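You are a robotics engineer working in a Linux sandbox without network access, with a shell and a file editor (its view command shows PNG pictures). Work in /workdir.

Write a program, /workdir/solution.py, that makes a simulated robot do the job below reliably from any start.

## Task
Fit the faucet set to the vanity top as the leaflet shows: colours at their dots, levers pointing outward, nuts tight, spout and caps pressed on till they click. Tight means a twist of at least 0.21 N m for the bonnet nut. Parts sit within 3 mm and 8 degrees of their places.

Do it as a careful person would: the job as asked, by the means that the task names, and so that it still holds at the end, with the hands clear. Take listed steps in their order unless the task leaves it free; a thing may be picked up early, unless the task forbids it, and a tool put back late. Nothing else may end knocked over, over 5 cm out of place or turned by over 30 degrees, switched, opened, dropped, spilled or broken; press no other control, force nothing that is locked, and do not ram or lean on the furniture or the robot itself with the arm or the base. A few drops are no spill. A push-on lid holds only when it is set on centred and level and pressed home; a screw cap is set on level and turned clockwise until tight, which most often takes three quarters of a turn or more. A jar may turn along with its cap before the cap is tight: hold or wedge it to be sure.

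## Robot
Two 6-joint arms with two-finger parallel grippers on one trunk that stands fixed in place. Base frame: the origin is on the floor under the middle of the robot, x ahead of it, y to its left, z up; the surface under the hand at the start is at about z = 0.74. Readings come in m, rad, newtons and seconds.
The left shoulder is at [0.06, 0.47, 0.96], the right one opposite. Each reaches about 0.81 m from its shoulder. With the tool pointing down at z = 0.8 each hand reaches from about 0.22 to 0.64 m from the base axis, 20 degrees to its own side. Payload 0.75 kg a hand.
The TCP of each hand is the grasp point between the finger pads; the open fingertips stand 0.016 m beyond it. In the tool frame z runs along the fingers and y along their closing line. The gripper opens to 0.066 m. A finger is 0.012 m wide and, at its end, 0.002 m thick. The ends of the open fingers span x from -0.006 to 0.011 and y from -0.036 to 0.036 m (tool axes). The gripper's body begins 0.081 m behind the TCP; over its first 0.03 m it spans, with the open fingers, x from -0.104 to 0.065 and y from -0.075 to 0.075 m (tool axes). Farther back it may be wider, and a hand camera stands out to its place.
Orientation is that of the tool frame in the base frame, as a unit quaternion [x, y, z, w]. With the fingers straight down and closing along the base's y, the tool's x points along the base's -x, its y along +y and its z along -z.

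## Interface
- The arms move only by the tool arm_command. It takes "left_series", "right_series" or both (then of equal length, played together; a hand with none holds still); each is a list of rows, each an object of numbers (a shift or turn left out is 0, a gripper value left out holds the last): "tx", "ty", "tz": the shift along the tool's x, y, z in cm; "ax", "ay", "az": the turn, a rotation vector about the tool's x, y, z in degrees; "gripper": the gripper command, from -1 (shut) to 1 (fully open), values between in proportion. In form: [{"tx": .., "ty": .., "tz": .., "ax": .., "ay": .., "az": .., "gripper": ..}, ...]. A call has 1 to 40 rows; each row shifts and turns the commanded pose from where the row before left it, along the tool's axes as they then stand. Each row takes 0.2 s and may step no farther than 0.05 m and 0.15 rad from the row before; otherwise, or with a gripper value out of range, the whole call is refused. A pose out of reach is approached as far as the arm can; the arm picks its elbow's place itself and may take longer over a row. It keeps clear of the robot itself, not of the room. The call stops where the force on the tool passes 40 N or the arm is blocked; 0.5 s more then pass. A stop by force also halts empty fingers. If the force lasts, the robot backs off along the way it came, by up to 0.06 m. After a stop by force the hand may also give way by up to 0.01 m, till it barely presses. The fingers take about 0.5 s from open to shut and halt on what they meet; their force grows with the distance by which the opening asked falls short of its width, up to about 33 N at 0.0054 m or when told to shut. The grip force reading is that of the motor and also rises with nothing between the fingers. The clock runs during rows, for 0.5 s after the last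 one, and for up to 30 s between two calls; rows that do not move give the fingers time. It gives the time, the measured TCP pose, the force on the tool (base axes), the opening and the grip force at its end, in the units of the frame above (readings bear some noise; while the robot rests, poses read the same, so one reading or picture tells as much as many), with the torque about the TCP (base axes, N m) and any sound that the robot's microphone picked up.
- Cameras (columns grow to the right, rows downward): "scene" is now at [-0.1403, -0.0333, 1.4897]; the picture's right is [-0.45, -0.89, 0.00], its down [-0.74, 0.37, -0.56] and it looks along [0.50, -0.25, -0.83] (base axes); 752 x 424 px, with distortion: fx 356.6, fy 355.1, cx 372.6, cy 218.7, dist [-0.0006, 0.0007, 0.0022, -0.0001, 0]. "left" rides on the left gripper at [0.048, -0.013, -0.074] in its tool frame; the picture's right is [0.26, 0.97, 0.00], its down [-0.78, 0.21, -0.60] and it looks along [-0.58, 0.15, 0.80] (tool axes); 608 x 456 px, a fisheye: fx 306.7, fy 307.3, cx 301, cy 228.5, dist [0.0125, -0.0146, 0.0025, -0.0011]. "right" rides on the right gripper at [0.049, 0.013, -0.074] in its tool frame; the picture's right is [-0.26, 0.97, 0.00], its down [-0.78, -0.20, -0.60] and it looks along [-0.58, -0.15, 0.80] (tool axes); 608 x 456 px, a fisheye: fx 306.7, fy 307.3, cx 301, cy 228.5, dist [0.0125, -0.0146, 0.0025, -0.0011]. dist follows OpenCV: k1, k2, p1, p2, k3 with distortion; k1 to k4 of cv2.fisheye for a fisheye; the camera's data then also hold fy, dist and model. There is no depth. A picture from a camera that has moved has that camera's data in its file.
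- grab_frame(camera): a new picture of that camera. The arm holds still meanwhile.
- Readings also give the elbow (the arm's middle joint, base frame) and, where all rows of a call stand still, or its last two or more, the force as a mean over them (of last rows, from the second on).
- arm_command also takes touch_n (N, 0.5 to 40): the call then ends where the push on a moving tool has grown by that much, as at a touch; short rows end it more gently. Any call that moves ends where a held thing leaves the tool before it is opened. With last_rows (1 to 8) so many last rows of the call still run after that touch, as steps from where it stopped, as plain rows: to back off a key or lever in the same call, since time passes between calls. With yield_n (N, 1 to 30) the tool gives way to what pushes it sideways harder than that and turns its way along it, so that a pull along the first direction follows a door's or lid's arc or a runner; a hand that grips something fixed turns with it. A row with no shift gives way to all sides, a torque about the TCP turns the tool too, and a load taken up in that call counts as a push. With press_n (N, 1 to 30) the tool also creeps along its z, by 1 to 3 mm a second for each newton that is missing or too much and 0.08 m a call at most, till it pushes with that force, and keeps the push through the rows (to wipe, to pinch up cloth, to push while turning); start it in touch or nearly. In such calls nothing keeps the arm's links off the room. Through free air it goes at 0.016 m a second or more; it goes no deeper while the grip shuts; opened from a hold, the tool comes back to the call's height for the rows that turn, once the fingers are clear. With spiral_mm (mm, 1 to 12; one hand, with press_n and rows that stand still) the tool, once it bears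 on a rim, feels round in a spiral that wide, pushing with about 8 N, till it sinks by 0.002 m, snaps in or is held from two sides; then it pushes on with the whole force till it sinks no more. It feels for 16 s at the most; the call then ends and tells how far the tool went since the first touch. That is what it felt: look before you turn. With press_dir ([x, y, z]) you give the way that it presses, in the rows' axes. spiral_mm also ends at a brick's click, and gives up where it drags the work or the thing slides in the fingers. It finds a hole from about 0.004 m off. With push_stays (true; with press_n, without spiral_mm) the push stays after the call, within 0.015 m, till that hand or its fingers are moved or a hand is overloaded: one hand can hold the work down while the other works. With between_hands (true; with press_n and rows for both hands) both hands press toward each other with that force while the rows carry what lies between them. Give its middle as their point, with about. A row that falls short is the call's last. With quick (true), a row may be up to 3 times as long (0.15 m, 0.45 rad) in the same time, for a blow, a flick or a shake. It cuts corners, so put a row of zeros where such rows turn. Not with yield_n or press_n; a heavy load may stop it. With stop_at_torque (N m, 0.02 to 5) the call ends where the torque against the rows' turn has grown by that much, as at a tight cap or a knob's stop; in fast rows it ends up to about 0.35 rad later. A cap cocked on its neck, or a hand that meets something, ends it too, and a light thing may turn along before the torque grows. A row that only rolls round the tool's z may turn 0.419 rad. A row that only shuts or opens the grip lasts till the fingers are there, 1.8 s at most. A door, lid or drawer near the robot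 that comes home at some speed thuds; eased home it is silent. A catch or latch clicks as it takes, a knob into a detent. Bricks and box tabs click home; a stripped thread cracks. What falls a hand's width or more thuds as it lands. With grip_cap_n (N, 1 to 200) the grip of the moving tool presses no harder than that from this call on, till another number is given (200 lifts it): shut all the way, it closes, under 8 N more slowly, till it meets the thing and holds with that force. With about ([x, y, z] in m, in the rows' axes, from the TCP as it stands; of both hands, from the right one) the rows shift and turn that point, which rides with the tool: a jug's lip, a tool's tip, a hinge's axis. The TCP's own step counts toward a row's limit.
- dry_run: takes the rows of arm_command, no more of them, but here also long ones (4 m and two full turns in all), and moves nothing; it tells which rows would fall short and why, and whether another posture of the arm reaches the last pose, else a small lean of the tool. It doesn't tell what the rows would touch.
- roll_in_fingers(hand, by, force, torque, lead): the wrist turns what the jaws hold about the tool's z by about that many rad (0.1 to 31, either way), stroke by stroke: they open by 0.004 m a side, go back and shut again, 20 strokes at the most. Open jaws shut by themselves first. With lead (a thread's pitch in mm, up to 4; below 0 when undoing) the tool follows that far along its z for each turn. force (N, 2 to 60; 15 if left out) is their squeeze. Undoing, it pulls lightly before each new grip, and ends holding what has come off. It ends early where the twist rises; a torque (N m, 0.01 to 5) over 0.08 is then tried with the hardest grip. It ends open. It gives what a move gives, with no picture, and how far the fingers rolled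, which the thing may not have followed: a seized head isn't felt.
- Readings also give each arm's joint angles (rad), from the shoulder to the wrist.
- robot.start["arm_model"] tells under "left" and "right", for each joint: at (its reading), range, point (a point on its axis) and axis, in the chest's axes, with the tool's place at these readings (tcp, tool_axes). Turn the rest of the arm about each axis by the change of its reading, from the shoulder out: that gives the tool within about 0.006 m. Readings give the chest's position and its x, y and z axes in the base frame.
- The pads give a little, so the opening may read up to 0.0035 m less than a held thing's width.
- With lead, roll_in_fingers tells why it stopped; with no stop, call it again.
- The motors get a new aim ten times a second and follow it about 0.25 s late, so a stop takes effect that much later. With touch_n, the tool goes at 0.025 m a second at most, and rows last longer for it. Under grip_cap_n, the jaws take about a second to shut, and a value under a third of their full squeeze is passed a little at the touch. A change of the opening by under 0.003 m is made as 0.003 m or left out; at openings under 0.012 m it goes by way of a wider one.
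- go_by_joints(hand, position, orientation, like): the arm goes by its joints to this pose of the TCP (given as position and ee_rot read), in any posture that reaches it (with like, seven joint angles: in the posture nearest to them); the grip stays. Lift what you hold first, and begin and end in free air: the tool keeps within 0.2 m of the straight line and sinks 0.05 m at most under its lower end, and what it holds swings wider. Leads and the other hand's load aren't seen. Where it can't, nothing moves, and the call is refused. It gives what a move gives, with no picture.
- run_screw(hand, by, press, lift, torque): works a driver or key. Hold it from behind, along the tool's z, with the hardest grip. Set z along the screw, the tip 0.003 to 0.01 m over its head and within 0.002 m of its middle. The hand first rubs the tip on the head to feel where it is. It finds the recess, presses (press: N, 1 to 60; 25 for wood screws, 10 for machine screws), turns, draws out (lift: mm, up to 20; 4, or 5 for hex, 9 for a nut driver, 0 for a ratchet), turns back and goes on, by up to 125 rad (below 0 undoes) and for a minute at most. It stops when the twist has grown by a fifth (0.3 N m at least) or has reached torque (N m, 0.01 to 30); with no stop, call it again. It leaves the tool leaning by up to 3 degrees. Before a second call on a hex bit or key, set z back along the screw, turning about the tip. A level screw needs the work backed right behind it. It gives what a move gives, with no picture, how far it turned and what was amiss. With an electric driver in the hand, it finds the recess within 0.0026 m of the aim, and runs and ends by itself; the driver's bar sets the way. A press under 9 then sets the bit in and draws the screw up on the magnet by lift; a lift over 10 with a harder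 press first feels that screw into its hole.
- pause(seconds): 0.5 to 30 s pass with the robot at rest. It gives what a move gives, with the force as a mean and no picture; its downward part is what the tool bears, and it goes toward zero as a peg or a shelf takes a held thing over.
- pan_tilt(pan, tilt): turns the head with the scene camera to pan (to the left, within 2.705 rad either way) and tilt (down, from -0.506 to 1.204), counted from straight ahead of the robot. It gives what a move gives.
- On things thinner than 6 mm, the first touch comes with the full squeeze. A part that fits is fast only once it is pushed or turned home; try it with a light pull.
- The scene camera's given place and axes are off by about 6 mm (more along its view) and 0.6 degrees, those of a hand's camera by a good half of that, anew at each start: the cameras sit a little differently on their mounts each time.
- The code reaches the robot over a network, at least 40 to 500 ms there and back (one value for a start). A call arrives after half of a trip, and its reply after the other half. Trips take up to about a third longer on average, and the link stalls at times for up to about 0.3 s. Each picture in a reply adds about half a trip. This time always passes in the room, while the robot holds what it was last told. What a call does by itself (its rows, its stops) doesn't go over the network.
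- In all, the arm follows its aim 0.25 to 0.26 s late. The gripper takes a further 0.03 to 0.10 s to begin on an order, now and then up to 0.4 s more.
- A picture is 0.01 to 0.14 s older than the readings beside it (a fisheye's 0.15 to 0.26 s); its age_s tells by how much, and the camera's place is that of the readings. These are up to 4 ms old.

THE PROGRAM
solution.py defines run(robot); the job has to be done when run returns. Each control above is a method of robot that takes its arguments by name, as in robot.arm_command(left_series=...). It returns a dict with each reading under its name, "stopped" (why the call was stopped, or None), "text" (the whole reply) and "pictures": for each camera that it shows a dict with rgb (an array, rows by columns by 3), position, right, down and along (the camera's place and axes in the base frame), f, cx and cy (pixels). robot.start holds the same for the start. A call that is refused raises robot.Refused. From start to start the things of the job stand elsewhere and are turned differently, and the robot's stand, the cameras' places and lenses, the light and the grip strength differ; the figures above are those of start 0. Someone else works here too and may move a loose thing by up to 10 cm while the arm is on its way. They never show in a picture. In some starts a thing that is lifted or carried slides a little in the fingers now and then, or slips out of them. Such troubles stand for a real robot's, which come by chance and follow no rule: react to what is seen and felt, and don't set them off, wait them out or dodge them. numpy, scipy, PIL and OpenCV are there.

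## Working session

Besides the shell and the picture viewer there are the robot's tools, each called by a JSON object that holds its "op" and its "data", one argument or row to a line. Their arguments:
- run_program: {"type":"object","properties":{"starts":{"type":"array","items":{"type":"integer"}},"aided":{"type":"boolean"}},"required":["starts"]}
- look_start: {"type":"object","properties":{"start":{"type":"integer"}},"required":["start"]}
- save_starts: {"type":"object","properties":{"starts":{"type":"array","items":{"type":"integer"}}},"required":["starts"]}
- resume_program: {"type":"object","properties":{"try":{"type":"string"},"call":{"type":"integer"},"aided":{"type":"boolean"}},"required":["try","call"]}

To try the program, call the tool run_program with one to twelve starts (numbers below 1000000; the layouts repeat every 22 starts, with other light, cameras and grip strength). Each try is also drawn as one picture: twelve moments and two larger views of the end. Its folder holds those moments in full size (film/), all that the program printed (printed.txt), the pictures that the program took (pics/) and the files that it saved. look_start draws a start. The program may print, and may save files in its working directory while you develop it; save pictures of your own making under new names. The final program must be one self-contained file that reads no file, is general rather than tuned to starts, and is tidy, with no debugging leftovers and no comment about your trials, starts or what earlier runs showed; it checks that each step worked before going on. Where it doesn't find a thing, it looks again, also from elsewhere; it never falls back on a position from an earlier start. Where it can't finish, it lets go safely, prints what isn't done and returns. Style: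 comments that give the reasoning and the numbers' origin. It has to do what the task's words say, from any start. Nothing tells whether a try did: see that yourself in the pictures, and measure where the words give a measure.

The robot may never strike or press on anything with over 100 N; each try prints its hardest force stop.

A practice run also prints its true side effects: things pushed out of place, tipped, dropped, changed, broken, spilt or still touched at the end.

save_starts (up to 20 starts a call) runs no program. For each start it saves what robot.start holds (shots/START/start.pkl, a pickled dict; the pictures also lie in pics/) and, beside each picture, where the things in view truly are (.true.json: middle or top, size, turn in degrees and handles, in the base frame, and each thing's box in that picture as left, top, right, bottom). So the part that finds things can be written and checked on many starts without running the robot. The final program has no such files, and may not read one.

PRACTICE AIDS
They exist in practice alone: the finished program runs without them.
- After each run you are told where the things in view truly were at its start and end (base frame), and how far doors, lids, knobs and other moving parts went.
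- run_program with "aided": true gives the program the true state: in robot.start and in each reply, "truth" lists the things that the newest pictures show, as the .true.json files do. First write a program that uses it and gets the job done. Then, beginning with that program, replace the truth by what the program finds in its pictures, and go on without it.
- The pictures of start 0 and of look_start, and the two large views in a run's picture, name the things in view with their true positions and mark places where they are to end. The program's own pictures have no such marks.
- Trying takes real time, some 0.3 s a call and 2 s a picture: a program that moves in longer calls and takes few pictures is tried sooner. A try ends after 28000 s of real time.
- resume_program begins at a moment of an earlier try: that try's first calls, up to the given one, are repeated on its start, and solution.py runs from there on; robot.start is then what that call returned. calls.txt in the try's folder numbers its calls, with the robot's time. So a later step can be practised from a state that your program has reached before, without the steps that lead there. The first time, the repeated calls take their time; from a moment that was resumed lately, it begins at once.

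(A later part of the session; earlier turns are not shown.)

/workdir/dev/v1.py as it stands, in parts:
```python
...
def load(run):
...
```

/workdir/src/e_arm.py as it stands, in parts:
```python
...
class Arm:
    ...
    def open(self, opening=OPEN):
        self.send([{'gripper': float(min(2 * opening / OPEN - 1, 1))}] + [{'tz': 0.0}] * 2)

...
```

```bash
cd /workdir; cat src/g_world.py src/k_plan.py
```

```text
# ---------------------------------------------------------------- where things are

class Thing:
    def __init__(self, kind, pose, sunk=-1.0):
        self.kind, self.pose, self.sunk, self.fitted = kind, pose, sunk, False

    @property
    def shape(self):
        return Above(self.kind.shape, self.sunk)

    def nudge(self, twist):
        self.pose = self.pose.nudged(twist)


class Belief:
    """A Kalman filter over the errors of both arms and the poses of the things. Each sighting
    tells where a thing is and, at the same time, how far the arm is from where it reads."""
    # What no calibration removes: the encoders' ticks, as they show at the camera.
    JITTER = spread(0.25 * MM, 0.3 * MM, 0.07 * DEG, 0.07 * DEG)

    def __init__(self):
        self.spans, self.covariance = {}, np.zeros((0, 0))

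    def doubt(self, owner, covariance):
        """Enters an arm or thing anew, forgetting how well it was known."""
        if owner not in self.spans:
            self.spans[owner] = slice(len(self.covariance), len(self.covariance) + len(covariance))
            self.covariance = np.pad(self.covariance, (0, len(covariance)))
        span = self.spans[owner]
        self.covariance[span] = self.covariance[:, span] = 0
        self.covariance[span, span] = covariance

    def expect(self, view, thing):
        """How the thing's apparent twist depends on the state, and its covariance."""
        arm, tiny = view.arm, 1e-6
        cameras = [Chain(*arm.build, arm.errors + step).pose(view.q) @ arm.mount
                   for step in np.eye(len(arm.errors)) * tiny]
        cameras += [view.pose.nudged(step) for step in np.eye(6) * tiny]
        shifts = np.transpose([thing.pose.twist_to(view.pose @ c.inv @ thing.pose) for c in cameras]) / tiny
        slopes = np.zeros((6, len(self.covariance)))
        slopes[:, self.spans[arm]], slopes[:, self.spans[thing]] = shifts[:, :-6], np.eye(6)
        return slopes, slopes @ self.covariance @ slopes.T + shifts[:, -6:] @ self.JITTER @ shifts[:, -6:].T

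    def learn(self, thing, match, slopes, doubt):
        """Takes in a match that was fitted with that doubt round the thing's pose."""
        gain = self.covariance @ slopes.T @ np.linalg.inv(doubt)
        change = gain @ thing.pose.twist_to(match.pose)
        remains = np.linalg.inv(np.linalg.inv(doubt) + match.information)
        self.covariance -= gain @ (doubt - remains) @ gain.T
        self.covariance = (self.covariance + self.covariance.T) / 2
        for owner, span in self.spans.items():
            owner.nudge(change[span])


def dots_in(view, channel):
    """Where round spots of a primary colour on white lie, if they are at the deck's height."""
    rgb = view.rgb.astype(np.float32)
    strong = rgb[..., channel] > 1.45 * np.delete(rgb, channel, 2).max(2) * (1 if channel == 0 else 0.85) + 5
    count, _, stats, centres = cv2.connectedComponentsWithStats((strong & (view.clear > 0)).astype(np.uint8))
    found = []
    for area, centre in zip(stats[1:, cv2.CC_STAT_AREA], centres[1:]):
        place = view.on_level(centre, DECK)
        rim = disc(8, 16)[0]
        if area > 15 and 0.4 < area / (cv2.contourArea(view.project(place + rim).astype(np.float32)) + 1) < 1.8:
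            around = view.sample(rgb, view.project(place + 2 * rim)).min(1)
            if np.median(around) > 2 * view.sample(rgb, centre).min():
                found.append(place)
    return found


def colours_of(rgb, cloth):
    """Sorts pixels, given relative to the deck's white, by value and by red and blue over green."""
    value, red, blue = rgb.max(-1), rgb[..., 0] / rgb[..., 1], rgb[..., 2] / rgb[..., 1]
    like_cloth = np.hypot(red - cloth[0] / cloth[1], blue - cloth[2] / cloth[1]) < 0.1
    plain = (np.hypot(red - 1, blue - 1.03) < 0.17) & ~like_cloth
    tests = ((CLOTH, like_cloth), (BLACK, (value < 0.2) | plain & (value < 0.42)),
             (GREY, plain & (value > 0.33) & (value < 0.85)), (WHITE, plain & (value > 0.7)),
             (WOOD, (abs(red - 1.2) < 0.12) & (abs(blue - 0.74) < 0.11)), (BRASS, (abs(red - 1.25) < 0.25) & (blue < 0.63)),
             (RED, (red > 1.7) & (value > 0.2)), (BLUE, (blue > 1.55) & (value > 0.25)))
    return sum(test.astype(np.uint8) * np.uint8(colour) for colour, test in tests)


class Mosaic:
    """How far several views agree on a colour, at any height above a patch of ground."""
    STEP = 3 * MM

    def __init__(self, views, low, high):
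        xs, ys = np.meshgrid(*(np.arange(a, b, self.STEP) for a, b in zip(low[:2], high)), indexing='ij')
        self.views, self.ground, self.layers = views, np.dstack([xs, ys, xs * 0 + TABLE]), {}

    def share(self, colour, level):
        if level not in self.layers:
            pixels = [view.project(self.ground + Z * level * self.STEP) for view in self.views]
            shown = np.array([view.shows(p) & (unit(view.pose.p - self.ground)[..., 2] > 0.55)
                              for view, p in zip(self.views, pixels)])
            seen = [view.sample(view.colours, p, cv2.INTER_NEAREST) for view, p in zip(self.views, pixels)]
            self.layers[level] = seen * shown, shown.sum(0)
        seen, count = self.layers[level]
        return np.float32((seen & colour > 0).sum(0) / (count + 0.3))

    def likely(self, kind, postures, free, count):
        """The poses whose colours fit the kind best."""
        scores = []
        for posture in postures:
            score = 1
            for colour, points in kind.looks:
                cells = np.round(posture(points) / self.STEP).astype(int)
                share = self.share(colour, round(cells[:, 2].mean()))
                score = score * np.mean([np.roll(share, -cell[:2], (0, 1)) for cell in cells], 0)
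            scores.append(score ** (1 / len(kind.looks)))
        best, which = np.max(scores, 0), np.argmax(scores, 0)
        peaks = np.argwhere((best == cv2.dilate(best, np.ones((9, 9)))) & (best > 0.2) & free)
        found = []
        for peak in sorted(map(tuple, peaks), key=lambda peak: -best[peak]):
            pose = postures[which[peak]].shifted(self.ground[peak])
            if len(found) < count and all(norm(pose.p - other.p) > 12 * MM for other, _ in found):
                found.append((pose, best[peak]))
        return found


def seek(view, shape, pose, doubt, reach):
    """Fits a shape that may lie as far as the reach beside the line of sight to its pose."""
    sight = pose.p - view.pose.p
    across = unit(np.cross(sight, view.pose.R[:, 0]))
    shifts = grid(reach, max(norm(sight) / view.focal[0], reach / 25), across, np.cross(unit(sight), across))
    return view.fit(shape, view.slide(shape, pose, shifts), doubt, pose)


class Scene:
    """The vanity and the parts, as far as they have been seen."""

    def __init__(self, arms):
        self.arms, self.belief, self.vanity, self.parts = arms, Belief(), None, []
        self.whites, self.cloths = {}, {}

    def find_vanity(self, views):
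        """Finds the vanity by its two dots and calibrates both arms on it."""
        pairs = [(view, red, blue) for view in views for red in dots_in(view, 0) for blue in dots_in(view, 2)]
        pairs.sort(key=lambda pair: abs(norm(pair[1] - pair[2]) - norm(DOTS[0] - DOTS[1])))
        for first, red, blue in pairs[:8]:
            self.red_side = int(red[1] < blue[1])
            R = turn(Z * heading(np.cross(blue - red if self.red_side else red - blue, Z)))
            self.vanity = Thing(Kind('vanity', VANITY, []), Pose((red + blue) / 2 - R @ DOTS.mean(0), R))
            self.reopen(spread(0.03, 1e-6, yaw=0.1))
            if self.sight_vanity(first):
                break
        else:
            raise Trouble('the vanity was not found')
        views = sorted(views, key=lambda view: norm(view.pose.p - first.pose.p))
        missed = [view for view in views[1:] if not self.sight_vanity(view)]
        for view in missed:
            self.sight_vanity(view)
        # The first corrections are too large to be linear, so the filter starts over from there.
        # From now on the vanity stays put: all other poses are relative to it.
        self.reopen(spread(1e-6, 1e-6))
        used = [view.arm for view in views if self.sight_vanity(view)]
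        if min(used.count(arm) for arm in self.arms) < 2:
            raise Trouble('the vanity was seen too seldom')

    def reopen(self, vanity_doubt):
        self.belief.doubt(self.vanity, vanity_doubt)
        for arm in self.arms:
            self.belief.doubt(arm, ARM_DOUBT)

    def sight_vanity(self, view):
        vanity = self.vanity
        slopes, doubt = self.belief.expect(view, vanity)
        unsure = np.sqrt(doubt[0, 0] + doubt[1, 1])
        match = view.fit(vanity.shape, vanity.pose, doubt)
        if match.score < 0.65 and match.seen > 0.2 and unsure > 2 * MM:
            shifts = [dot - vanity.pose(DOTS[side]) for channel, side in ((0, self.red_side), (2, 1 - self.red_side))
                      for dot in dots_in(view, channel)]
            for shift in [np.zeros(3)] + [shift for shift in shifts if norm(shift) < 4 * unsure]:
                rough = view.fit(Group(*DECK_MARKS), vanity.pose.shifted(shift), doubt, vanity.pose,
                                 (25, 18, 12, 8, 5))
                match = max(match, view.fit(vanity.shape, rough.pose, doubt, vanity.pose), key=lambda m: m.score)
        if match.score < 0.58 or match.seen < 0.2:
            return False
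        self.belief.learn(vanity, match, slopes, doubt)
        return True

    def terrain(self, without=()):
        bodies = [self.vanity.pose(points) for points in (*RIMS, BASIN, filled(LEAFLET, 0.04))]
        bodies += [self.vanity.pose(shape.hull() + place) for shape, place in VANITY.members if isinstance(shape, Lathe)]
        return Terrain(bodies + [STAND] + [part.pose(part.kind.points) for part in self.parts if part not in without])

    def learn_colours(self, views):
        """Each camera has its own cast: takes white from the deck, and the table's colour beside it."""
        def commonest(arm, points):
            pixels = [(view, view.project(self.vanity.pose(points))) for view in views if view.arm is arm]
            samples = np.concatenate([v.sample(v.rgb, p)[v.shows(p)] for v, p in pixels]) + 2.0
            alike = norm(unit(samples)[:, None] - unit(samples)) < 0.025
            return np.median(samples[alike[alike.sum(1).argmax()]], 0)

        self.whites = {arm: commonest(arm, box((-200, -100, 30), (-180, -50, 50, 180), [0])) for arm in self.arms}
        rim = self.vanity.pose(np.linspace(CORNERS, np.roll(CORNERS, -1, 0), 20, axis=1).reshape(-1, 3))
        for view in views:
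            cv2.fillPoly(view.clear, [np.int32(view.project(rim))], 0)
        beside = box(range(-220, 0, 30), (-500, -420, -340, 340, 420, 500), [-85])
        self.cloths = {arm: commonest(arm, beside) / self.whites[arm] for arm in self.arms}

    def prepare(self, view):
        view.colours = colours_of(np.float32((view.rgb + 2.0) / self.whites[view.arm]), self.cloths[view.arm])

    @staticmethod
    def witnesses(views, thing):
        """The views that show the thing, the nearest first."""
        points = thing.pose(thing.kind.points)
        shares = {view: view.shows(view.project(points)).mean() for view in views}
        return sorted((view for view in views if shares[view] > 0.45),
                      key=lambda view: norm(view.pose.p - thing.pose.p) / shares[view])

    def support(self, views, thing):
        """How well the edges in the best views bear out that the thing is about there."""
        doubt = spread(4 * MM, 1 * MM, yaw=1e-5 if thing.kind.round else 4 * DEG)
        reaches = (12, 8, 5, 3, 2) if thing.kind in (BLOCK, BOARD) else None
        scores = [(view.fit(thing.shape, thing.pose, doubt, reaches=reaches) if reaches else
                   seek(view, thing.shape, thing.pose, doubt, 5 * MM)).score for view in self.witnesses(views, thing)[:3]]
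        return np.mean(sorted(scores)[-2:]) if scores else 0.0

    def unsettle(self, thing, level=4 * MM, yaw=4 * DEG):
        self.belief.doubt(thing, spread(level, 0.5 * MM, 0.7 * DEG, 1e-5 if thing.kind.round else yaw))

    def sight(self, view, thing, least=0.45):
        """Corrects the thing's pose, and the arm's, by a view; tells whether the view shows it."""
        slopes, doubt = self.belief.expect(view, thing)
        unsure = np.sqrt(doubt[0, 0] + doubt[1, 1])
        if thing.kind in (BLOCK, BOARD):
            match = view.fit(thing.shape, thing.pose, doubt, reaches=(12, 8, 5, 3, 2)[3 * int(unsure < 3 * MM):])
        else:
            match = seek(view, thing.shape, thing.pose, doubt, 2 * unsure)
        twist = thing.pose.twist_to(match.pose)
        trace('sight', view, thing, match)
        if match.score < least or match.seen < 0.5 or twist @ np.linalg.solve(doubt, twist) > 5 ** 2:
            return False
        self.belief.learn(thing, match, slopes, doubt)
        return True

    def enter(self, views, thing):
        self.unsettle(thing)
        for view in self.witnesses(views, thing)[:3]:
            self.sight(view, thing, 0.4)
        self.parts.append(thing)
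        return thing

    def colour_share(self, views, thing):
        colour, points = thing.kind.looks[0]
        shares = [np.mean(view.sample(view.colours, view.project(thing.pose(points)), cv2.INTER_NEAREST) & colour > 0)
                  for view in self.witnesses(views, thing)]
        return np.mean(shares) if shares else 0.0

    def find_parts(self, views):
        for view in views:
            self.prepare(view)
        mosaic = Mosaic(views, self.vanity.pose.p - (0.3, 0.6, 0), self.vanity.pose.p + (0.3, 0.6, 0))
        for kind, count in ((BOARD, 1), (BLOCK, 1), (CAPS[0], 1), (CAPS[1], 1), (NUT, 2), (RING, 3), (BELL, 2),
                            (STOPPER, 1), (SLEEVE, 1)):
            postures = [Pose(R=turn(Z * yaw * DEG)) for yaw in range(0, 1 if kind.round else 180, 6)]
            free = self.terrain().height(mosaic.ground, 8 * MM) < TABLE + MM
            things = [(Thing(kind, pose), score) for pose, score in mosaic.likely(kind, postures, free, count + 5)]
            rated = sorted(((score, self.support(views, thing), thing) for thing, score in things),
                           key=lambda rating: -rating[0] * rating[1] ** 2)
            trace('hunt', kind, rated)
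            for _, support, thing in rated[:count]:
                if support > 0.45:
                    self.enter(views, thing)
        for holder in list(self.parts):
            if holder.kind is BOARD:
                seats, sunk = [(LEVER, LEVER_PEGS[0]), (LEVER, LEVER_PEGS[1]), (SPOUT, SPOUT_PEG)], -1.0
            elif holder.kind is BLOCK:
                seats, sunk = list(zip((CARTRIDGES[0], PIN, CARTRIDGES[1]), HOLES)), 21.9 * MM
            else:
                continue
            # The holder looks the same either way round; what is on it tells which way it lies.
            ways = [[Thing(kind, holder.pose @ Pose(R=turn(Z * yaw)) @ seat, sunk) for kind, seat in seats]
                    for yaw in (0, np.pi)]
            rate = self.support if holder.kind is BOARD else self.colour_share
            for thing in max(ways, key=lambda things: sum(rate(views, thing) for thing in things)):
                self.enter(views, thing)
# ---------------------------------------------------------------- planning

def cloud_of(arm):
    """Points of the hand and of what it holds."""
    points = hand_points(arm.opening)
    return points if arm.load is None else np.r_[points, arm.held(arm.load.kind.points)]


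def ascent(arm, pose, level):
    """Joint angles from the pose up to a level, as plumb as the arm's reach allows."""
    inward, path = unit((arm.shoulder - pose.p) * [1, 1, 0]), [arm.chain.joints(pose)]
    rise = max(level - pose.p[2], 0)
    for step in np.diff(np.linspace(0, rise, int(np.ceil(rise / 0.025)) + 1)):
        pose = pose.shifted(Z * step)
        for _ in range(30):
            if arm.reach(pose, 0.03) is not None:
                break
            pose = pose.shifted(inward * 4 * MM)
        else:
            return path
        path.append(arm.reach(pose))
    return path


def route(arm, goal, terrain):
    """The lowest way up, across and down to the goal that clears everything."""
    if arm.reach(goal) is None:
        raise Trouble(f'the {arm.side} hand cannot reach')
    cloud = cloud_of(arm)
    for level in np.arange(TABLE + 0.05, TABLE + 0.45, 0.03):
        up, down = ascent(arm, arm.pose, level), ascent(arm, goal, level)
        across = arm.sweep(up[-1], down[-1])
        if all(terrain.headroom(arm.chain.pose(q)(cloud), 20 * MM) > 18 * MM for q in [up[-1]] + across):
            return up[1:] + across + down[-2::-1]
    raise Trouble(f'the {arm.side} hand finds no free way')


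def strain(arm, q):
    """What a posture costs: a nearly straight elbow or wrist steers badly."""
    return (3 * max(0, 0.9 - q[2] + arm.chain.crook) ** 2 + 3 * max(0, 0.6 - q[4]) ** 2
            + 0.3 * q[3] ** 2 + 0.06 * q[5] ** 2)


def rate(arm, hand, cloud, terrain, rise):
    """The cost of having the hand there and drawing it straight up; infinite if it can't be."""
    low, high = (arm.reach(hand.shifted(Z * height), 0.04) for height in (-5 * MM, rise))
    if low is None or high is None:
        return np.inf
    points = hand(cloud)
    if terrain.headroom(points, 2 * MM) < 0:
        return np.inf
    return strain(arm, high) + sum(cost for margin, cost in ((4 * MM, 2), (8 * MM, 0.7), (20 * MM, 0.2))
                                   if terrain.headroom(points, margin) < 0)


def grasp_of(kind, tilt, yaw):
    """The hand's pose in the frame of a part that it grips across its axis."""
    R = hand_axes(yaw, tilt)
    return Pose(Z * HANDLING[kind].height - R @ HANDLING[kind].pad, R)


def gape(kind):
    return min(HANDLING[kind].width + 13 * MM, OPEN)


class Stop:
    """A pose in which a part rests, and how far the hand has to rise from there."""

    def __init__(self, pose, rise, any_yaw=False):
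        self.pose, self.rise, self.any_yaw = pose, rise, any_yaw


class Carry:
    """A way to take a part somewhere: the arm, its grasp, and the part's pose at the end."""

    def __init__(self, cost=np.inf, arm=None, grasp=None, end=None):
        self.cost, self.arm, self.grasp, self.end = cost, arm, grasp, end


TURNS = [Pose(R=turn(Z * yaw * DEG)) for yaw in range(0, 360, 15)]


def plan_carry(arm, kind, start, end, terrain):
    """The best single carry of an upright part between two stops."""
    cloud, best = hand_points(gape(kind)), Carry()
    itself = Terrain([kind.points + (0.3, 0, TABLE)])
    offsets = (0,) if kind is SPOUT else (0, -20, 20, -40, 40)
    yaws = (0,) if kind.round else [side + offset for side in (0, 180) for offset in offsets]
    for tilt, yaw in itertools.product(np.array([0, 8, -8, 16, -16, 24, -24, 32, -32, 40]) * DEG, yaws):
        grasp = grasp_of(kind, tilt, yaw * DEG)
        cost = 2 * tilt ** 2 + 0.5 * abs(tilt) + np.sin(yaw * DEG) ** 2
        if cost > best.cost or itself.headroom(grasp(BODY_POINTS) + (0.3, 0, TABLE), 4 * MM) < 0:
            continue
        ways = []
        for stop, free in ((start, kind.round), (end, kind.round or end.any_yaw)):
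            turns = TURNS if free else TURNS[:1]
            costs = [rate(arm, stop.pose @ way @ grasp, cloud, terrain, stop.rise) for way in turns]
            ways.append(turns[np.argmin(costs)])
            cost += min(costs)
            if cost >= best.cost:
                break
        else:
            best = Carry(cost, arm, ways[0] @ grasp, end.pose @ ways[1] @ ways[0].inv)
    return best


def viewpoint(arm, target, distance, yaw=0.0, tilt=0.0, lean=0.0):
    """A hand pose that has the target in the part of the picture beyond the fingertips; tilted
    further where the arm is too short."""
    bearing = arm.bearing(target)
    for more in np.arange(0, 80, 3) * DEG:
        R = turn(about_z(bearing)[:, 1] * -more) @ hand_axes(bearing + yaw, tilt, lean)
        pose = Pose(target - R @ (arm.mount.p + distance * unit([-0.25, 0, 1])), R)
        if arm.reach(pose, 0.12) is not None:
            return pose
    return None
```

```bash
cd /workdir; cat src/m_job.py; cat solution.py dev/tr.py dev/lib.py dev/rec.py dev/v1.py
```

```text
# ---------------------------------------------------------------- the job

def in_hand_doubt(held, pad):
    """How a part may sit otherwise than thought: the fingers centre it between them, but it can
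    slide along them and swing about their closing line."""
    frame = held.inv @ Pose(pad)
    carry = block_diag(frame.R, frame.R)
    carry[:3, 3:] = np.cross(frame.p, frame.R.T).T
    return carry @ np.diag([1.5 * MM, 0.8 * MM, 1.5 * MM, 1.5 * DEG, 3 * DEG, 1.5 * DEG]) ** 2 @ carry.T


class Job:
    def __init__(self, robot):
        self.robot = robot
        self.right, self.left = self.arms = Arm(robot, 'right'), Arm(robot, 'left')
        self.scene = Scene(self.arms)

    # ---- getting about

    @staticmethod
    def rest_pose(arm):
        return Pose(arm.shoulder + (0.24, 0, 0.12), hand_axes(0))

    def travel(self, arm, goal):
        for other in self.arms:
            if other is not arm and norm(other.pose.p - self.rest_pose(other).p) > 0.05:
                other.follow(route(other, self.rest_pose(other), self.scene.terrain([other.load])))
        arm.follow(route(arm, goal, self.scene.terrain([arm.load])))

    # ---- looking

    def survey(self):
        views = []
        tours = {self.right: [(0.48, -0.15, 0.42, -20, 0, 0), (0.42, -0.25, 0.45, -35, 0, 0),
                              (0.47, -0.33, 0.40, 20, 5, -15), (0.42, -0.4, 0.42, 50, 0, 0)],
                 self.left: [(0.3, 0, 0.36, 20, -15, 10), (0.38, -0.15, 0.42, -20, 0, 0), (0.42, -0.2, 0.45, 25, 0, 0)]}
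        self.left.move(self.rest_pose(self.left), 0.17)
        for arm, tour in tours.items():
            snaps = []
            for x, y, distance, *angles in tour:
                goal = viewpoint(arm, np.array([x, y, TABLE]), distance, *np.multiply(angles, DEG))
                arm.follow(arm.sweep(arm.q, arm.reach(goal)))
                snaps.append(arm.snap())
            if arm is self.right:
                arm.follow(arm.sweep(arm.q, arm.reach(self.rest_pose(arm))))
            arm.find_mount(snaps)
            views += [HandView(arm, *snap) for snap in snaps]
        self.scene.find_vanity(views)
        for arm, side in ((self.left, 1), (self.right, -1)):
            for x, y, yaw in ((-0.17, 0.29, 0), (0.04, 0.3, 25), (0.08, 0.42, -10), (-0.15, 0.43, 10)):
                target = self.scene.vanity.pose((x, side * y, TABLE - DECK))
                self.travel(arm, viewpoint(arm, target, 0.35, side * yaw * DEG, -12 * DEG))
                views.append(arm.look())
                self.scene.sight_vanity(views[-1])
        self.scene.learn_colours(views)
        self.scene.find_parts(views)

    def look_in_hand(self, arm):
        """Measures how the part sits in the fingers."""
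        part, view = arm.load, arm.look()
        shape, pad = part.kind.shape, HANDLING[part.kind].pad
        doubt, best = in_hand_doubt(arm.held, pad), Match(None)
        shifts = grid(6 * MM, 0.6 * MM, view.hand.R[:, 0], view.hand.R[:, 2])
        for pivot in (None, 0, 6, -6, 12, -12, 20, -20):
            pose = view.hand @ arm.held.turned(turn(Y * (pivot or 0) * DEG), pad)
            pose = pose if pivot is None else view.slide(shape, pose, shifts)
            match = view.fit(shape, pose, doubt, reaches=(5, 3, 2, 1.5, 1.2))
            best = match if match.score > best.score + 0.03 else best
        trace('hand', view, part, best)
        if best.score < 0.35:
            raise Trouble(f'the {part.kind.name} is not seen in the hand')
        arm.held = view.hand.inv @ best.pose
        view.cover(best.pose(part.kind.points))
        self.scene.sight_vanity(view)

    # ---- carrying

    def stop_of(self, part):
        handling = HANDLING[part.kind]
        drawn = {LEVER: 20 * MM, SPOUT: 45 * MM}.get(part.kind, max(part.sunk, 0))
        return Stop(part.pose, max(drawn + 10 * MM, min(part.kind.top - handling.height, 30 * MM) + 20 * MM))

    def pick(self, part, carry):
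        arm, handling = carry.arm, HANDLING[part.kind]
        rise = self.stop_of(part).rise
        arm.open()
        for _ in range(3):
            hover = (part.pose @ carry.grasp).shifted(Z * rise)
            terrain = self.scene.terrain([part])
            if terrain.headroom(hover(hand_points(OPEN)), 8 * MM) < 8 * MM:
                arm.open(gape(part.kind))
            self.travel(arm, hover)
            before = part.pose.p
            self.scene.unsettle(part)
            if not self.scene.sight(arm.look(), part, 0.35):
                raise Trouble(f'the {part.kind.name} is not where it was')
            if norm(part.pose.p - before) < 15 * MM:
                break
        arm.open(gape(part.kind))
        arm.ease(part.pose @ carry.grasp, handling.pad, 0.8 * MM)
        held = arm.pose.inv @ part.pose
        arm.shut(handling.force)
        trace('shut', arm, part)
        if not -6 * MM < arm.opening - handling.width < 4 * MM:
            raise Trouble(f'the {part.kind.name} was missed')
        arm.load, arm.held = part, held.shifted(-Y * held(Z * handling.height)[1])
        arm.move(arm.pose.shifted(Z * rise), 0.04)
        trace('lifted', arm, part)
        part.sunk = -1.0

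    def poise(self, arm, end, height):
        """Brings the part's foot to that height over its place, plumb above it."""
        above = end.shifted(Z * height)
        self.travel(arm, above.shifted(Z * 16 * MM) @ arm.held.inv)
        self.look_in_hand(arm)
        arm.ease(above @ arm.held.inv, arm.held.p, 0.4 * MM)

    def lower(self, arm, end, gate, push=4.0):
        """Lets the part down in short steps until it bears; gives its foot's height over its place."""
        free = arm.force[2]
        for _ in range(30):
            off = end.p - arm.pose(arm.held.p)
            trace('lower', arm, off)
            if arm.force[2] > free + push or off[2] > 4 * MM:
                break
            arm.inch(-Z * np.clip(2 * MM - off[2], 3 * MM, 6 * MM), 0.7 * off * (-off[2] > gate), arm.held.p)
        return -off[2]

    def release(self, arm):
        part = arm.load
        part.pose, arm.load = arm.pose @ arm.held, None
        arm.drive([arm.q + GIVE * arm.effort(), arm.q])
        arm.open(gape(part.kind))

    def spots(self, part, terrain):
        """Free level places on the table and the vanity's rim, those between the arms first."""
        radius = norm(part.kind.points[:, :2]).max()
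        points = self.scene.vanity.pose(box(range(-200, 41, 20), range(-490, 491, 20), [0]))
        points[:, 2] = terrain.height(points)
        level = (abs(points[:, 2] - TABLE) < MM) | (abs(points[:, 2] - DECK) < MM) & (
            abs(abs(self.scene.vanity.pose.inv(points)[:, 1]) - 0.17) < 5 * MM)
        return points[level & (terrain.height(points, round(radius + 20 * MM, 2)) < points[:, 2] + MM)]

    def plan(self, part, end):
        """The first carry of the best way to bring the part to its place, and whether it ends there."""
        terrain, start = self.scene.terrain([part]), self.stop_of(part)
        direct = plan_carry(self.right, part.kind, start, end, terrain)
        best, total = direct, direct.cost
        arm = min(self.arms, key=lambda arm: norm(arm.shoulder - part.pose.p))
        spots = sorted(self.spots(part, terrain),
                       key=lambda spot: sum((norm(spot - a.shoulder) - 0.45) ** 2 for a in (arm, self.right)))
        for spot in spots[:24:3]:
            if total < 2.0:
                break
            stop = Stop(Pose(spot), 40 * MM, any_yaw=True)
            first = plan_carry(arm, part.kind, start, stop, terrain)
            if first.cost + 1.5 < total:
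                cost = first.cost + 1.5 + plan_carry(self.right, part.kind, Stop(first.end, 40 * MM), end, terrain).cost
                if cost < total:
                    best, total = first, cost
        trace('plan', part, best, total, direct.cost)
        if total == np.inf:
            raise Trouble(f'no way was found to carry the {part.kind.name}')
        return best, best is direct

    def fetch(self, part, seat, clear):
        """Brings the part over its seat in the right hand, by way of the table if need be."""
        for _ in range(3):
            carry, last = self.plan(part, Stop(seat, clear + 22 * MM))
            self.pick(part, carry)
            self.poise(carry.arm, carry.end, clear * last + 3 * MM)
            if last:
                return carry.end
            self.lower(carry.arm, carry.end, 0, 2.0)
            self.release(carry.arm)
            part.pose = Pose([*part.pose.p[:2], carry.end.p[2]], carry.end.R)
        raise Trouble(f'the {part.kind.name} could not be brought over')

    def fit(self, kind, place, yaw=0.0):
        arm, handling = self.right, HANDLING[kind]
        seat = self.scene.vanity.pose @ Pose(place + Z * handling.seat, turn(Z * yaw))
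        part = min((part for part in self.scene.parts if part.kind is kind and not part.fitted),
                   key=lambda part: norm(part.pose.p - seat.p))
        end = self.fetch(part, seat, handling.clear - handling.seat)
        self.lower(arm, end, handling.gate - handling.seat)
        trace('down', self, part, end)
        self.release(arm)
        part.fitted = True
        arm.move(arm.pose.shifted(Z * 30 * MM))
        trace('done', self, part, end)


STEPS = [(CARTRIDGES[0], VALVES[0]), (CARTRIDGES[1], VALVES[1]), (NUT, VALVES[0]), (NUT, VALVES[1]),
         (RING, VALVES[1]), (RING, VALVES[0]), (RING, SHANK), (SLEEVE, SHANK), (BELL, VALVES[0]), (BELL, VALVES[1]),
         (LEVER, VALVES[0], np.pi / 2), (LEVER, VALVES[1], -np.pi / 2), (CAPS[0], VALVES[0]), (CAPS[1], VALVES[1]),
         (STOPPER, DRAIN), (PIN, GUIDE), (SPOUT, SHANK, np.pi)]
exec(open('/workdir/dev/lib.py').read());exec(open('/workdir/dev/tr.py').read())
def down(job,part,end):
    a=job.right
    if part.kind is NUT:
        for i in range(2):
            a.read(a.robot.roll_in_fingers(hand='right',by=8.0,force=15,torque=0.3,lead=1.5));print('ROLL',said(a),f1((a.pose(a.held.p)-end.p)*1000),a.torque)
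            if a.reply['stopped']: break
def done(job,part,end):
    a=job.right;a.open();v=a.look();m=seek(v,part.kind.shape,end,spread(.002,.004,.05),.01);print('  done %.2f'%m.score,f1((m.pose.p-end.p)*1000),f1(m.pose.axis[:2]/DEG));keep(v,[(part.kind.shape,m.pose)],'done')
HOOK.update(down=down,done=done)
def run(robot):
    robot,st=begin(robot)
    try:
        job=Job(robot);job.survey();TR['go']=1;print(len(job.scene.parts),'parts',job.scene.vanity.pose.p)
        for step in STEPS[:4] if st==12 else [STEPS[i] for i in (14,6,7,15,16)]: job.fit(*step)
    except Exception: traceback.print_exc(file=sys.stdout)
import rec,time,traceback
TR={'ims':[],'n':0}
def f1(v): return '('+' '.join('%.1f'%x for x in np.ravel(v))+')'
def keep(view,items,label):
    os.makedirs('tr',exist_ok=True);TR['n']+=1
    cv2.imwrite('tr/%03d_%03d.png'%(TR['r'].n,TR['n']),crop(view,items,250,label='%d %s'%(TR['r'].n,label),pad=1.6))
def trace(w,*a):
    n=TR['r'].n
    if w!=TR.get('last') and TR.get('last') in('ease','lower'): print()
    if w in('ease','lower'):
        if w!=TR.get('last'): print(n,' ',w,end=' ')
        print(f1(-a[1]*1000)+'%.0f'%a[0].force[2],end=' ')
    elif w=='hunt': pass
    elif w=='sight':
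        v,t,m=a
        if TR.get('go'): print(n,'  sight',t.kind.name,'%.2f/%.2f'%(m.score,m.seen),f1((m.pose.p-t.pose.p)*1000));keep(v,[(t.shape,m.pose)],'see %.2f'%m.score)
    elif w=='hand':
        v,t,m=a;h=v.arm.held;g=v.hand.inv@(m.pose or v.hand@h);c=Z*HANDLING[t.kind].height
        print(n,'  hand %.2f/%.2f'%(m.score,m.seen),f1(g(c)*1000),'d',f1((g(c)-h(c))*1000),'rot',f1(turn_of(g.R@h.R.T)/DEG),'w%.1f'%(v.opening*1000));keep(v,[(t.kind.shape,v.hand@g)],'hand %.2f'%m.score)
    elif w in('shut','lifted'): print(n,' ',w,'%.1f of %.1f'%(a[0].opening*1000,HANDLING[a[1].kind].width*1000),a[0].reply[a[0].side+'_grip_force'],f1(a[0].force))
    elif w=='plan':
        p,c=a[:2];print(n,'PLAN',p.kind.name,f1(p.pose.p*1000),'cost',f1(a[2:]),'t%.0f'%time.process_time(),end=' ')
        print(*((c.arm.side,'tilt %.0f'%(np.arcsin(-c.grasp.R[2,0])/DEG),'q',f1(c.arm.chain.joints(p.pose@c.grasp)),f1(c.arm.chain.joints(c.end@c.grasp)),'to',f1(c.end.p*1000)) if c.arm else ()))
    elif w in HOOK: HOOK[w](*a)
    else: print(n,' ',w,*[f1(x) if isinstance(x,(np.ndarray,float)) else x for x in a])
    TR['last']=w
HOOK={}
def said(arm): return ' / '.join(l for l in arm.reply['text'].split('\n') if not l.startswith(('left_','right_','chest','head','clock','right joints','left joints')))
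def begin(robot):
    cv2.setNumThreads(1);TR['r']=rec.Rec(robot);sys.stdout=open('out.txt','w',buffering=1);return TR['r'],int(os.getcwd().split('start')[-1].split('_')[0])
import glob,sys,pickle,os
sys.path.insert(0,'/workdir/dev')
for _f in sorted(glob.glob('/workdir/src/[a-z]_*.py')): exec(compile(open(_f).read(),_f,'exec'))
np.set_printoptions(precision=2,suppress=True,linewidth=200)
def crop(view,items,size=300,rgb=None,pad=1.25,label='',box=None):
    """items: (shape,pose)"""
    O=[view.outline(s,p)[1] for s,p in items];A=np.concatenate(O)
    A=np.clip(A,0,[608,456]);c=(A.min(0)+A.max(0))/2;h=max((A.max(0)-A.min(0)).max()*pad/2,15)
    if box: c=np.array(box[:2],float);h=box[2]
    k=size/2/h
    M=np.array([[-k,0,size/2+k*c[0]],[0,-k,size/2+k*c[1]]])
    im=cv2.warpAffine((view.rgb if rgb is None else rgb).astype(np.uint8)[:,:,::-1],M,(size,size),flags=cv2.INTER_CUBIC)
    for j,o in enumerate(O):
        for p,s in zip(o,view.shows(o)):
            q=M@[p[0],p[1],1];cv2.circle(im,(int(q[0]*8),int(q[1]*8)),6,[(0,255,0),(255,0,255),(0,255,255)][j%3] if s else (0,0,255),-1,cv2.LINE_AA,3)
    cv2.putText(im,label,(2,12),0,.4,(0,0,0),3);cv2.putText(im,label,(2,12),0,.4,(255,255,255))
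    return im
def sheet(ims,cols=5,name='m1'):
    ims=list(ims)
    while len(ims)%cols: ims.append(ims[0]*0)
    cv2.imwrite(f'/workdir/pics/{name}.png',np.vstack([np.hstack(ims[i:i+cols]) for i in range(0,len(ims),cols)]))
def picpose(p): return Pose(p['position'],Rotation.from_matrix(np.c_[p['right'],p['down'],p['along']]).as_matrix())
from scipy.spatial import cKDTree
def measure(v,pix,nor,reach):
    steps=np.arange(-np.ceil(2*reach),np.ceil(2*reach)+.1,.25)
    a,c=v.contrast(pix[:,None]+steps[:,None]*nor[:,None],nor[:,None])
    lo,mid,hi=a[:,:-8],a[:,4:-4],a[:,8:];pk=(mid>=a[:,3:-5])&(mid>a[:,5:-3]);off=steps[4:-4]+np.clip((hi-lo)/np.maximum(4*mid-2*lo-2*hi,1e-6),-.5,.5)
    st=pk*v.edgeness(c[:,4:-4]);b=np.arange(len(pix)),(st*np.sqrt(mid)*np.exp(-.5*(off/reach)**2)).argmax(1)
    return off[b],st[b]/(1+(2*off[b]/reach)**2)
def multifit(make,par,obs,sig=1.5,reaches=(3,3,2,2,1.5,1.2,1.2),free=None,fixed=(),quiet=False):
    """make(par)->shape ; obs: list of [view,pose]; free: per-view pose spread"""
    names=[k for k in par if k not in fixed];p0=dict(par);par=dict(par);pri=[o[1] for o in obs]
    for reach in reaches:
        base=make(par);pert=[make({**par,k:par[k]+.1}) for k in names];H=np.eye(len(names))/sig**2;g=np.array([p0[k]-par[k] for k in names])/sig**2;keep=[];rs=[]
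        for o,pr in zip(obs,pri):
            v,pose=o;pt,pix,nor=v.outline(base,pose,2);s=v.shows(pix)
            if s.sum()<15: continue
            pt,pix,nor=pt[s],pix[s],nor[s];off,w=measure(v,pix,nor,reach);J=[]
            for sh in pert:
                p2,x2,n2=v.outline(sh,pose,2);d,i=cKDTree(p2).query(pt);c=(n2[i]*nor).sum(1)
                j=((x2[i]-pix)*unit(nor+n2[i]*np.sign(c)[:,None])).sum(1)/.1;lim=1.5*.307/norm(pose(pt)-v.pose.p)
                J.append(j*(np.abs(c)>.9)*(np.abs(j)<lim))
            J=np.array(J).T;rs.append(off[w>.3])
            if free is not None:
                K=np.transpose([((v.project(pose.nudged(st)(pt))-pix)*nor).sum(1) for st in np.eye(6)*1e-5])/1e-5;S=np.diag(free**-2.)
                A=np.linalg.inv(K.T@(K*w[:,None])+S);Bm=K.T@(J*w[:,None]);b=K.T@(w*off)+S@pose.twist_to(pr);H-=Bm.T@A@Bm;g-=Bm.T@A@b;keep.append((o,A,Bm,b))
            H+=J.T@(J*w[:,None]);g+=J.T@(w*off)
        d=np.linalg.solve(H,g)
        for k,x in zip(names,d): par[k]+=x
        for o,A,Bm,b in keep: o[1]=o[1].nudged(A@(b-Bm@d))
    if not quiet: print(len(rs),'views, mad %.2f'%np.median(np.abs(np.concatenate(rs))),' '.join(f'{k}={par[k]:.2f}({s:.2f})' for k,s in zip(names,np.sqrt(np.diag(np.linalg.inv(H))))))
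    return par
def trace(*a): pass
import pickle,gzip,cv2,numpy as np
class Rec:
    """logs every call (pictures by reference to their order)"""
    def __init__(s,robot):
        s.r=robot;s.start=robot.start;s.Refused=robot.Refused;s.f=open('rec.pkl','wb');s.n=0;s.put('start',{},robot.start)
    def put(s,name,kw,rep):
        rep=dict(rep);rep['pictures']={k:{**p,'rgb':cv2.imencode('.png',p['rgb'],[cv2.IMWRITE_PNG_COMPRESSION,1])[1]} for k,p in rep.get('pictures',{}).items()}
        pickle.dump((name,kw,rep),s.f);s.f.flush()
    def __getattr__(s,name):
        def call(**kw):
            rep=getattr(s.r,name)(**kw);s.n+=1;s.last=rep;s.put(name,kw,rep);return rep
        return call
def load(run):
    out=[]
    with open(f'/workdir/runs/{run}/rec.pkl','rb') as f:
        while True:
            try: out.append(pickle.load(f))
            except (EOFError,pickle.UnpicklingError): return out
def decode(rep):
    return {**rep,'pictures':{k:{**p,'rgb':cv2.imdecode(p['rgb'],1)} for k,p in rep['pictures'].items()}}
exec(open('/workdir/dev/lib.py').read())
import rec,time
TT=pickle.load(open('dev/truth.pkl','rb'))
def load(run):
    L=rec.load(run)
    class Rb: start=rec.decode(L[0][2])
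    arms={k:Arm(Rb,k) for k in ('right','left')};sn={'right':[],'left':[]};tags={}
    for l in open(f'runs/{run}/out.txt'):
        w=l.strip().split(' ',1)
        if w[0].isdigit(): tags[int(w[0])]=w[1]
    for i,(n,k,r) in enumerate(L):
        if n=='arm_command':
            for a in arms.values(): a.read(r)
        if n=='grab_frame': a=arms[k['camera']];sn[a.side].append((rec.decode(r)['pictures'][a.side],a.q if os.environ.get('OLD') else a.nominal.joints(camera_of(r['pictures'][a.side])@a.read_mount.inv),a.opening,tags.get(i)))
    V=[]
    for a in arms.values():
        a.find_mount([x[:3] for x in sn[a.side][:5]])
        for x in sn[a.side]: V.append(HandView(a,*x[:3]));V[-1].tag=x[3];V[-1].raw=x[0]['rgb']
    S=Scene(list(arms.values()));S.find_vanity([v for v in V if v.tag is None])
    return V,S
def closeups():
    O={}
    for s in (0,17):
        V,S=load(f'009_start{s}')
        for v in V:
            if v.tag:
                t=min([t for t in TT[s] if v.tag in t['name']],key=lambda t:norm(v.arm.shoulder-t['centre']));v.S=S
                O.setdefault(v.tag,[]).append([v,Pose([*t['centre'][:2],t['foot_top_z'][0]],turn(Z*t['yaw']*DEG))])
    return O
def side(v,pose,r,h0,h1,k,n=None):
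    """rectify on the vertical plane through the axis, with mm grid"""
    u=unit(np.cross(Z,v.pose.p-pose.p)) if n is None else n
    a,b=np.meshgrid(np.arange(-r,r,1/k),np.arange(h1,h0,-1/k));P=pose.p+(a[...,None]*u+b[...,None]*Z)*MM
    im=np.clip(v.sample(v.raw,v.project(P),cv2.INTER_CUBIC)*1.2,0,255).astype(np.uint8)[...,::-1].copy()
    for x in range(-r//10*10,r,10):
        for z in range(h0//10*10,h1,10): cv2.circle(im,(int((x+r)*k),int((h1-z)*k)),2 if x%50==0 and z%50==0 else 1,(0,255,0) if x%50 and z%50 else (0,0,255),-1)
    return im
```

View /workdir/start0/pics/000_scene.png

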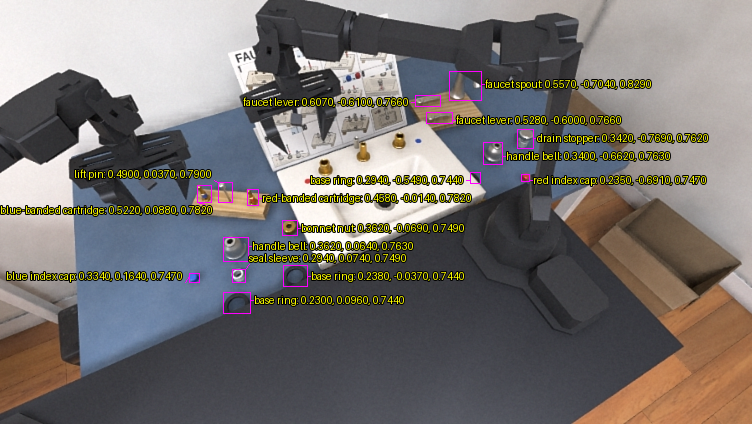

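```bash
cd /workdir; cat runs/011_start18/out.txt; cat runs/011_start12/out.txt; ls runs/011_start18 runs/011_start18/tr pics; tail -5 runs/011_start18/calls.txt | cut -c1-300
```

```text
19 parts [ 0.48 -0.35  0.82]
33 PLAN drain stopper (336.5 -816.8 740.3) cost (0.0 0.0) t9 right tilt 0 q (-0.9 0.6 1.7 -0.0 0.9 -0.1) (0.4 0.3 2.2 -0.0 0.7 0.4) to (360.1 -350.4 744.6)
36   sight drain stopper 0.74/1.00 (0.3 0.4 2.7)
39   ease (-0.1 -0.7 6.8)4 (0.5 -0.4 1.5)4 (0.7 -0.0 -0.3)4 
42   shut 36.6 of 38.0 22.6 (-1.0 1.2 4.0)
43   lifted 36.6 of 38.0 22.7 (1.1 -1.7 -7.4)
45   hand 0.78/0.81 (3.3 -0.1 9.5) d (-1.3 -0.1 -2.2) rot (0.0 -0.0 -0.0) w36.6
47   ease (-0.4 -1.0 5.9)4 (-0.1 -0.0 0.8)4 
48   lower (-0.1 -0.0 34.2)4 (0.5 0.5 29.0)4 (1.0 0.6 23.4)4 (1.0 0.7 16.9)4 (1.0 0.9 10.1)4 (1.6 1.0 3.5)4 (2.8 1.4 2.5)18 
  done 0.77 (0.6 0.9 3.5) (0.8 -0.2)
59 PLAN base ring (313.6 -95.6 740.2) cost (0.3 0.3) t10 right tilt -8 q (1.0 0.7 1.5 -0.1 1.0 -0.5) (0.3 0.6 1.5 -0.0 1.2 0.0) to (478.6 -350.4 825.0)
62   sight base ring 0.70/1.00 (0.4 -0.2 1.0)
65   ease (0.0 1.7 7.6)4 (0.3 1.8 2.5)4 (0.4 1.9 2.1)3 (0.4 -0.3 -0.0)3 
69   shut 50.8 of 52.8 4.2 (-2.6 -4.7 3.0)
70   lifted 50.8 of 52.8 3.8 (0.5 1.5 -7.3)
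72   hand 0.68/0.90 (4.0 -0.0 13.8) d (0.2 -0.0 0.8) rot (-0.9 0.4 -0.1) w50.8
74   ease (0.2 -0.9 2.7)-1 (0.3 -1.3 0.4)3 (-0.1 -1.0 0.1)1 (-0.1 -1.0 0.0)0 (-0.1 -1.0 0.0)0 (-0.2 0.4 0.0)-1 (0.1 -0.6 0.1)-1 
81   lower (0.3 -0.6 80.6)-1 (2.0 -0.1 78.3)4 
  done 0.75 (0.6 -0.0 0.9) (-1.1 -0.3)
87 PLAN seal sleeve (262.4 -32.3 739.9) cost (inf inf) t12 
Traceback (most recent call last):
  File "solution.py", line 15, in run
    for step in STEPS[:4] if st==12 else [STEPS[i] for i in (14,6,7,15,16)]: job.fit(*step)
                                                                             ~~~~~~~^^^^^^^
  File "/workdir/src/m_job.py", line 184, in fit
    end = self.fetch(part, seat, handling.clear - handling.seat)
  File "/workdir/src/m_job.py", line 169, in fetch
    carry, last = self.plan(part, Stop(seat, clear + 22 * MM))
                  ~~~~~~~~~^^^^^^^^^^^^^^^^^^^^^^^^^^^^^^^^^^^
  File "/workdir/src/m_job.py", line 163, in plan
    raise Trouble(f'no way was found to carry the {part.kind.name}')
<run_path>.Trouble: no way was found to carry the seal sleeve
19 parts [ 0.47 -0.35  0.83]
33 PLAN red cartridge (554.1 -126.0 746.5) cost (0.5 0.5) t8 right tilt 16 q (0.6 0.9 1.0 0.1 0.9 -0.0) (0.5 0.3 1.7 0.1 0.8 -0.0) to (473.2 -252.6 831.0)
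36   sight red cartridge 0.16/1.00 (-10.6 2.8 -1.0)
Traceback (most recent call last):
  File "solution.py", line 15, in run
    for step in STEPS[:4] if st==12 else [STEPS[i] for i in (14,6,7,15,16)]: job.fit(*step)
                                                                             ~~~~~~~^^^^^^^
  File "/workdir/src/m_job.py", line 184, in fit
    end = self.fetch(part, seat, handling.clear - handling.seat)
  File "/workdir/src/m_job.py", line 170, in fetch
    self.pick(part, carry)
    ~~~~~~~~~^^^^^^^^^^^^^
  File "/workdir/src/m_job.py", line 96, in pick
    raise Trouble(f'the {part.kind.name} is not where it was')
<run_path>.Trouble: the red cartridge is not where it was
pics:
m1.png
m2.png

runs/011_start18:
calls.txt
film
film.png
out.txt
pics
printed.txt
rec.pkl
solution.py
tr

runs/011_start18/tr:
036_001.png
045_002.png
059_003.png
062_004.png
072_005.png
087_006.png
83 150.2 s arm_command
84 152.6 s arm_command
85 154.2 s arm_command
86 155.6 s arm_command
87 155.9 s grab_frame
```

```bash
cd /workdir; python3 -c "
import pickle
T=pickle.load(open('dev/truth.pkl','rb'))
print(T.keys())
for t in T[18]: print(t)
"
```

```text
dict_keys([0, 1, 2, 3, 4, 5, 6, 7, 8, 9, 10, 11, 12, 13, 14, 15, 16, 17, 18, 19, 20, 21, 22, 23])
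{'name': 'red-banded cartridge', 'centre': [0.532, -0.11, 0.782], 'size': [0.021, 0.021, 0.073], 'yaw': -76.0, 'tilt': 0, 'foot_top_z': [0.746, 0.819]}
{'name': 'handle bell', 'centre': [0.411, 0.004, 0.763], 'size': [0.051, 0.051, 0.046], 'yaw': -67.0, 'tilt': 0, 'foot_top_z': [0.74, 0.786], 'box': [231, 98, 278, 145]}
{'name': 'faucet lever', 'centre': [0.525, -0.682, 0.766], 'size': [0.084, 0.024, 0.016], 'yaw': -116.0, 'tilt': 2, 'foot_top_z': [0.756, 0.775]}
{'name': 'blue-banded cartridge', 'centre': [0.503, 0.006, 0.782], 'size': [0.021, 0.021, 0.073], 'yaw': -76.0, 'tilt': 0, 'foot_top_z': [0.746, 0.819], 'box': [226, 192, 246, 224]}
{'name': 'handle bell', 'centre': [0.361, -0.726, 0.763], 'size': [0.051, 0.051, 0.046], 'yaw': -85.0, 'tilt': 0, 'foot_top_z': [0.74, 0.786]}
{'name': 'base ring', 'centre': [0.313, -0.096, 0.744], 'size': [0.053, 0.053, 0.008], 'yaw': -105.0, 'tilt': 0, 'foot_top_z': [0.74, 0.748], 'box': [158, -5, 216, 49]}
{'name': 'base ring', 'centre': [0.278, -0.61, 0.744], 'size': [0.053, 0.053, 0.008], 'yaw': -81.0, 'tilt': 0, 'foot_top_z': [0.74, 0.748]}
{'name': 'base ring', 'centre': [0.287, 0.05, 0.744], 'size': [0.053, 0.053, 0.008], 'yaw': -102.0, 'tilt': 0, 'foot_top_z': [0.74, 0.748], 'box': [300, 2, 354, 52]}
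{'name': 'seal sleeve', 'centre': [0.262, -0.033, 0.749], 'size': [0.024, 0.024, 0.018], 'yaw': -75.0, 'tilt': 0, 'foot_top_z': [0.74, 0.758], 'box': [240, -27, 269, -2]}
{'name': 'lift pin', 'centre': [0.518, -0.052, 0.79], 'size': [0.013, 0.013, 0.088], 'yaw': -76.0, 'tilt': 0, 'foot_top_z': [0.746, 0.834], 'box': [171, 194, 194, 232]}
{'name': 'drain stopper', 'centre': [0.337, -0.814, 0.762], 'size': [0.038, 0.038, 0.045], 'yaw': -119.0, 'tilt': 0, 'foot_top_z': [0.74, 0.785]}
{'name': 'bonnet nut', 'centre': [0.423, -0.108, 0.749], 'size': [0.032, 0.032, 0.018], 'yaw': -110.0, 'tilt': 0, 'foot_top_z': [0.74, 0.758], 'box': [145, 96, 180, 129]}
{'name': 'red index cap', 'centre': [0.255, -0.767, 0.747], 'size': [0.018, 0.018, 0.014], 'yaw': -67.0, 'tilt': 0, 'foot_top_z': [0.74, 0.753]}
{'name': 'blue index cap', 'centre': [0.382, 0.068, 0.747], 'size': [0.018, 0.018, 0.014], 'yaw': -95.0, 'tilt': 0, 'foot_top_z': [0.74, 0.753], 'box': [307, 103, 325, 121]}
{'name': 'faucet spout', 'centre': [0.519, -0.79, 0.829], 'size': [0.05, 0.126, 0.142], 'yaw': -116.0, 'tilt': 0, 'foot_top_z': [0.758, 0.9]}
{'name': 'drilled block', 'centre': [0.518, -0.052, 0.754], 'size': [0.18, 0.06, 0.028], 'yaw': -76.0, 'tilt': 0, 'foot_top_z': [0.74, 0.768], 'box': [178, 164, 266, 219]}
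```

```bash
cd /workdir; ls runs/004_start0/pics runs/005_start0/pics runs/006_start0/pics runs/003_start5/* | head -100; ls shots/0 shots/0/pics
```

```text
runs/003_start5/pics:
000_left.json
000_left.png
000_right.json
000_right.png
000_scene.json
000_scene.png

runs/004_start0/pics:
000_left.json
000_left.png
000_right.json
000_right.png
000_scene.json
000_scene.png
002_right.json
002_right.png
004_right.json
004_right.png
007_right.json
007_right.png
009_right.json
009_right.png
011_right.json
011_right.png
014_right.json
014_right.png
016_right.json
016_right.png
018_right.json
018_right.png
021_right.json
021_right.png
023_right.json
023_right.png
025_right.json
025_right.png
028_right.json
028_right.png
030_right.json
030_right.png
032_right.json
032_right.png
035_right.json
035_right.png
037_right.json
037_right.png
039_right.json
039_right.png

runs/005_start0/pics:
000_left.json
000_left.png
000_right.json
000_right.png
000_scene.json
000_scene.png

runs/006_start0/pics:
000_left.json
000_left.png
000_right.json
000_right.png
000_scene.json
000_scene.png
002_right.json
002_right.png
005_right.json
005_right.png
008_right.json
008_right.png
013_right.json
013_right.png
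018_right.json
018_right.png
023_right.json
023_right.png
028_right.json
028_right.png
033_right.json
033_right.png
038_right.json
038_right.png
044_left.json
044_left.png
049_left.json
049_left.png
054_left.json
054_left.png
059_left.json
059_left.png
064_left.json
064_left.png
069_left.json
069_left.png
074_left.json
074_left.png
shots/0:
pics
start.pkl

shots/0/pics:
000_left.json
000_left.png
000_left.true.json
000_right.json
000_right.png
000_right.true.json
000_scene.json
000_scene.png
000_scene.true.json
```

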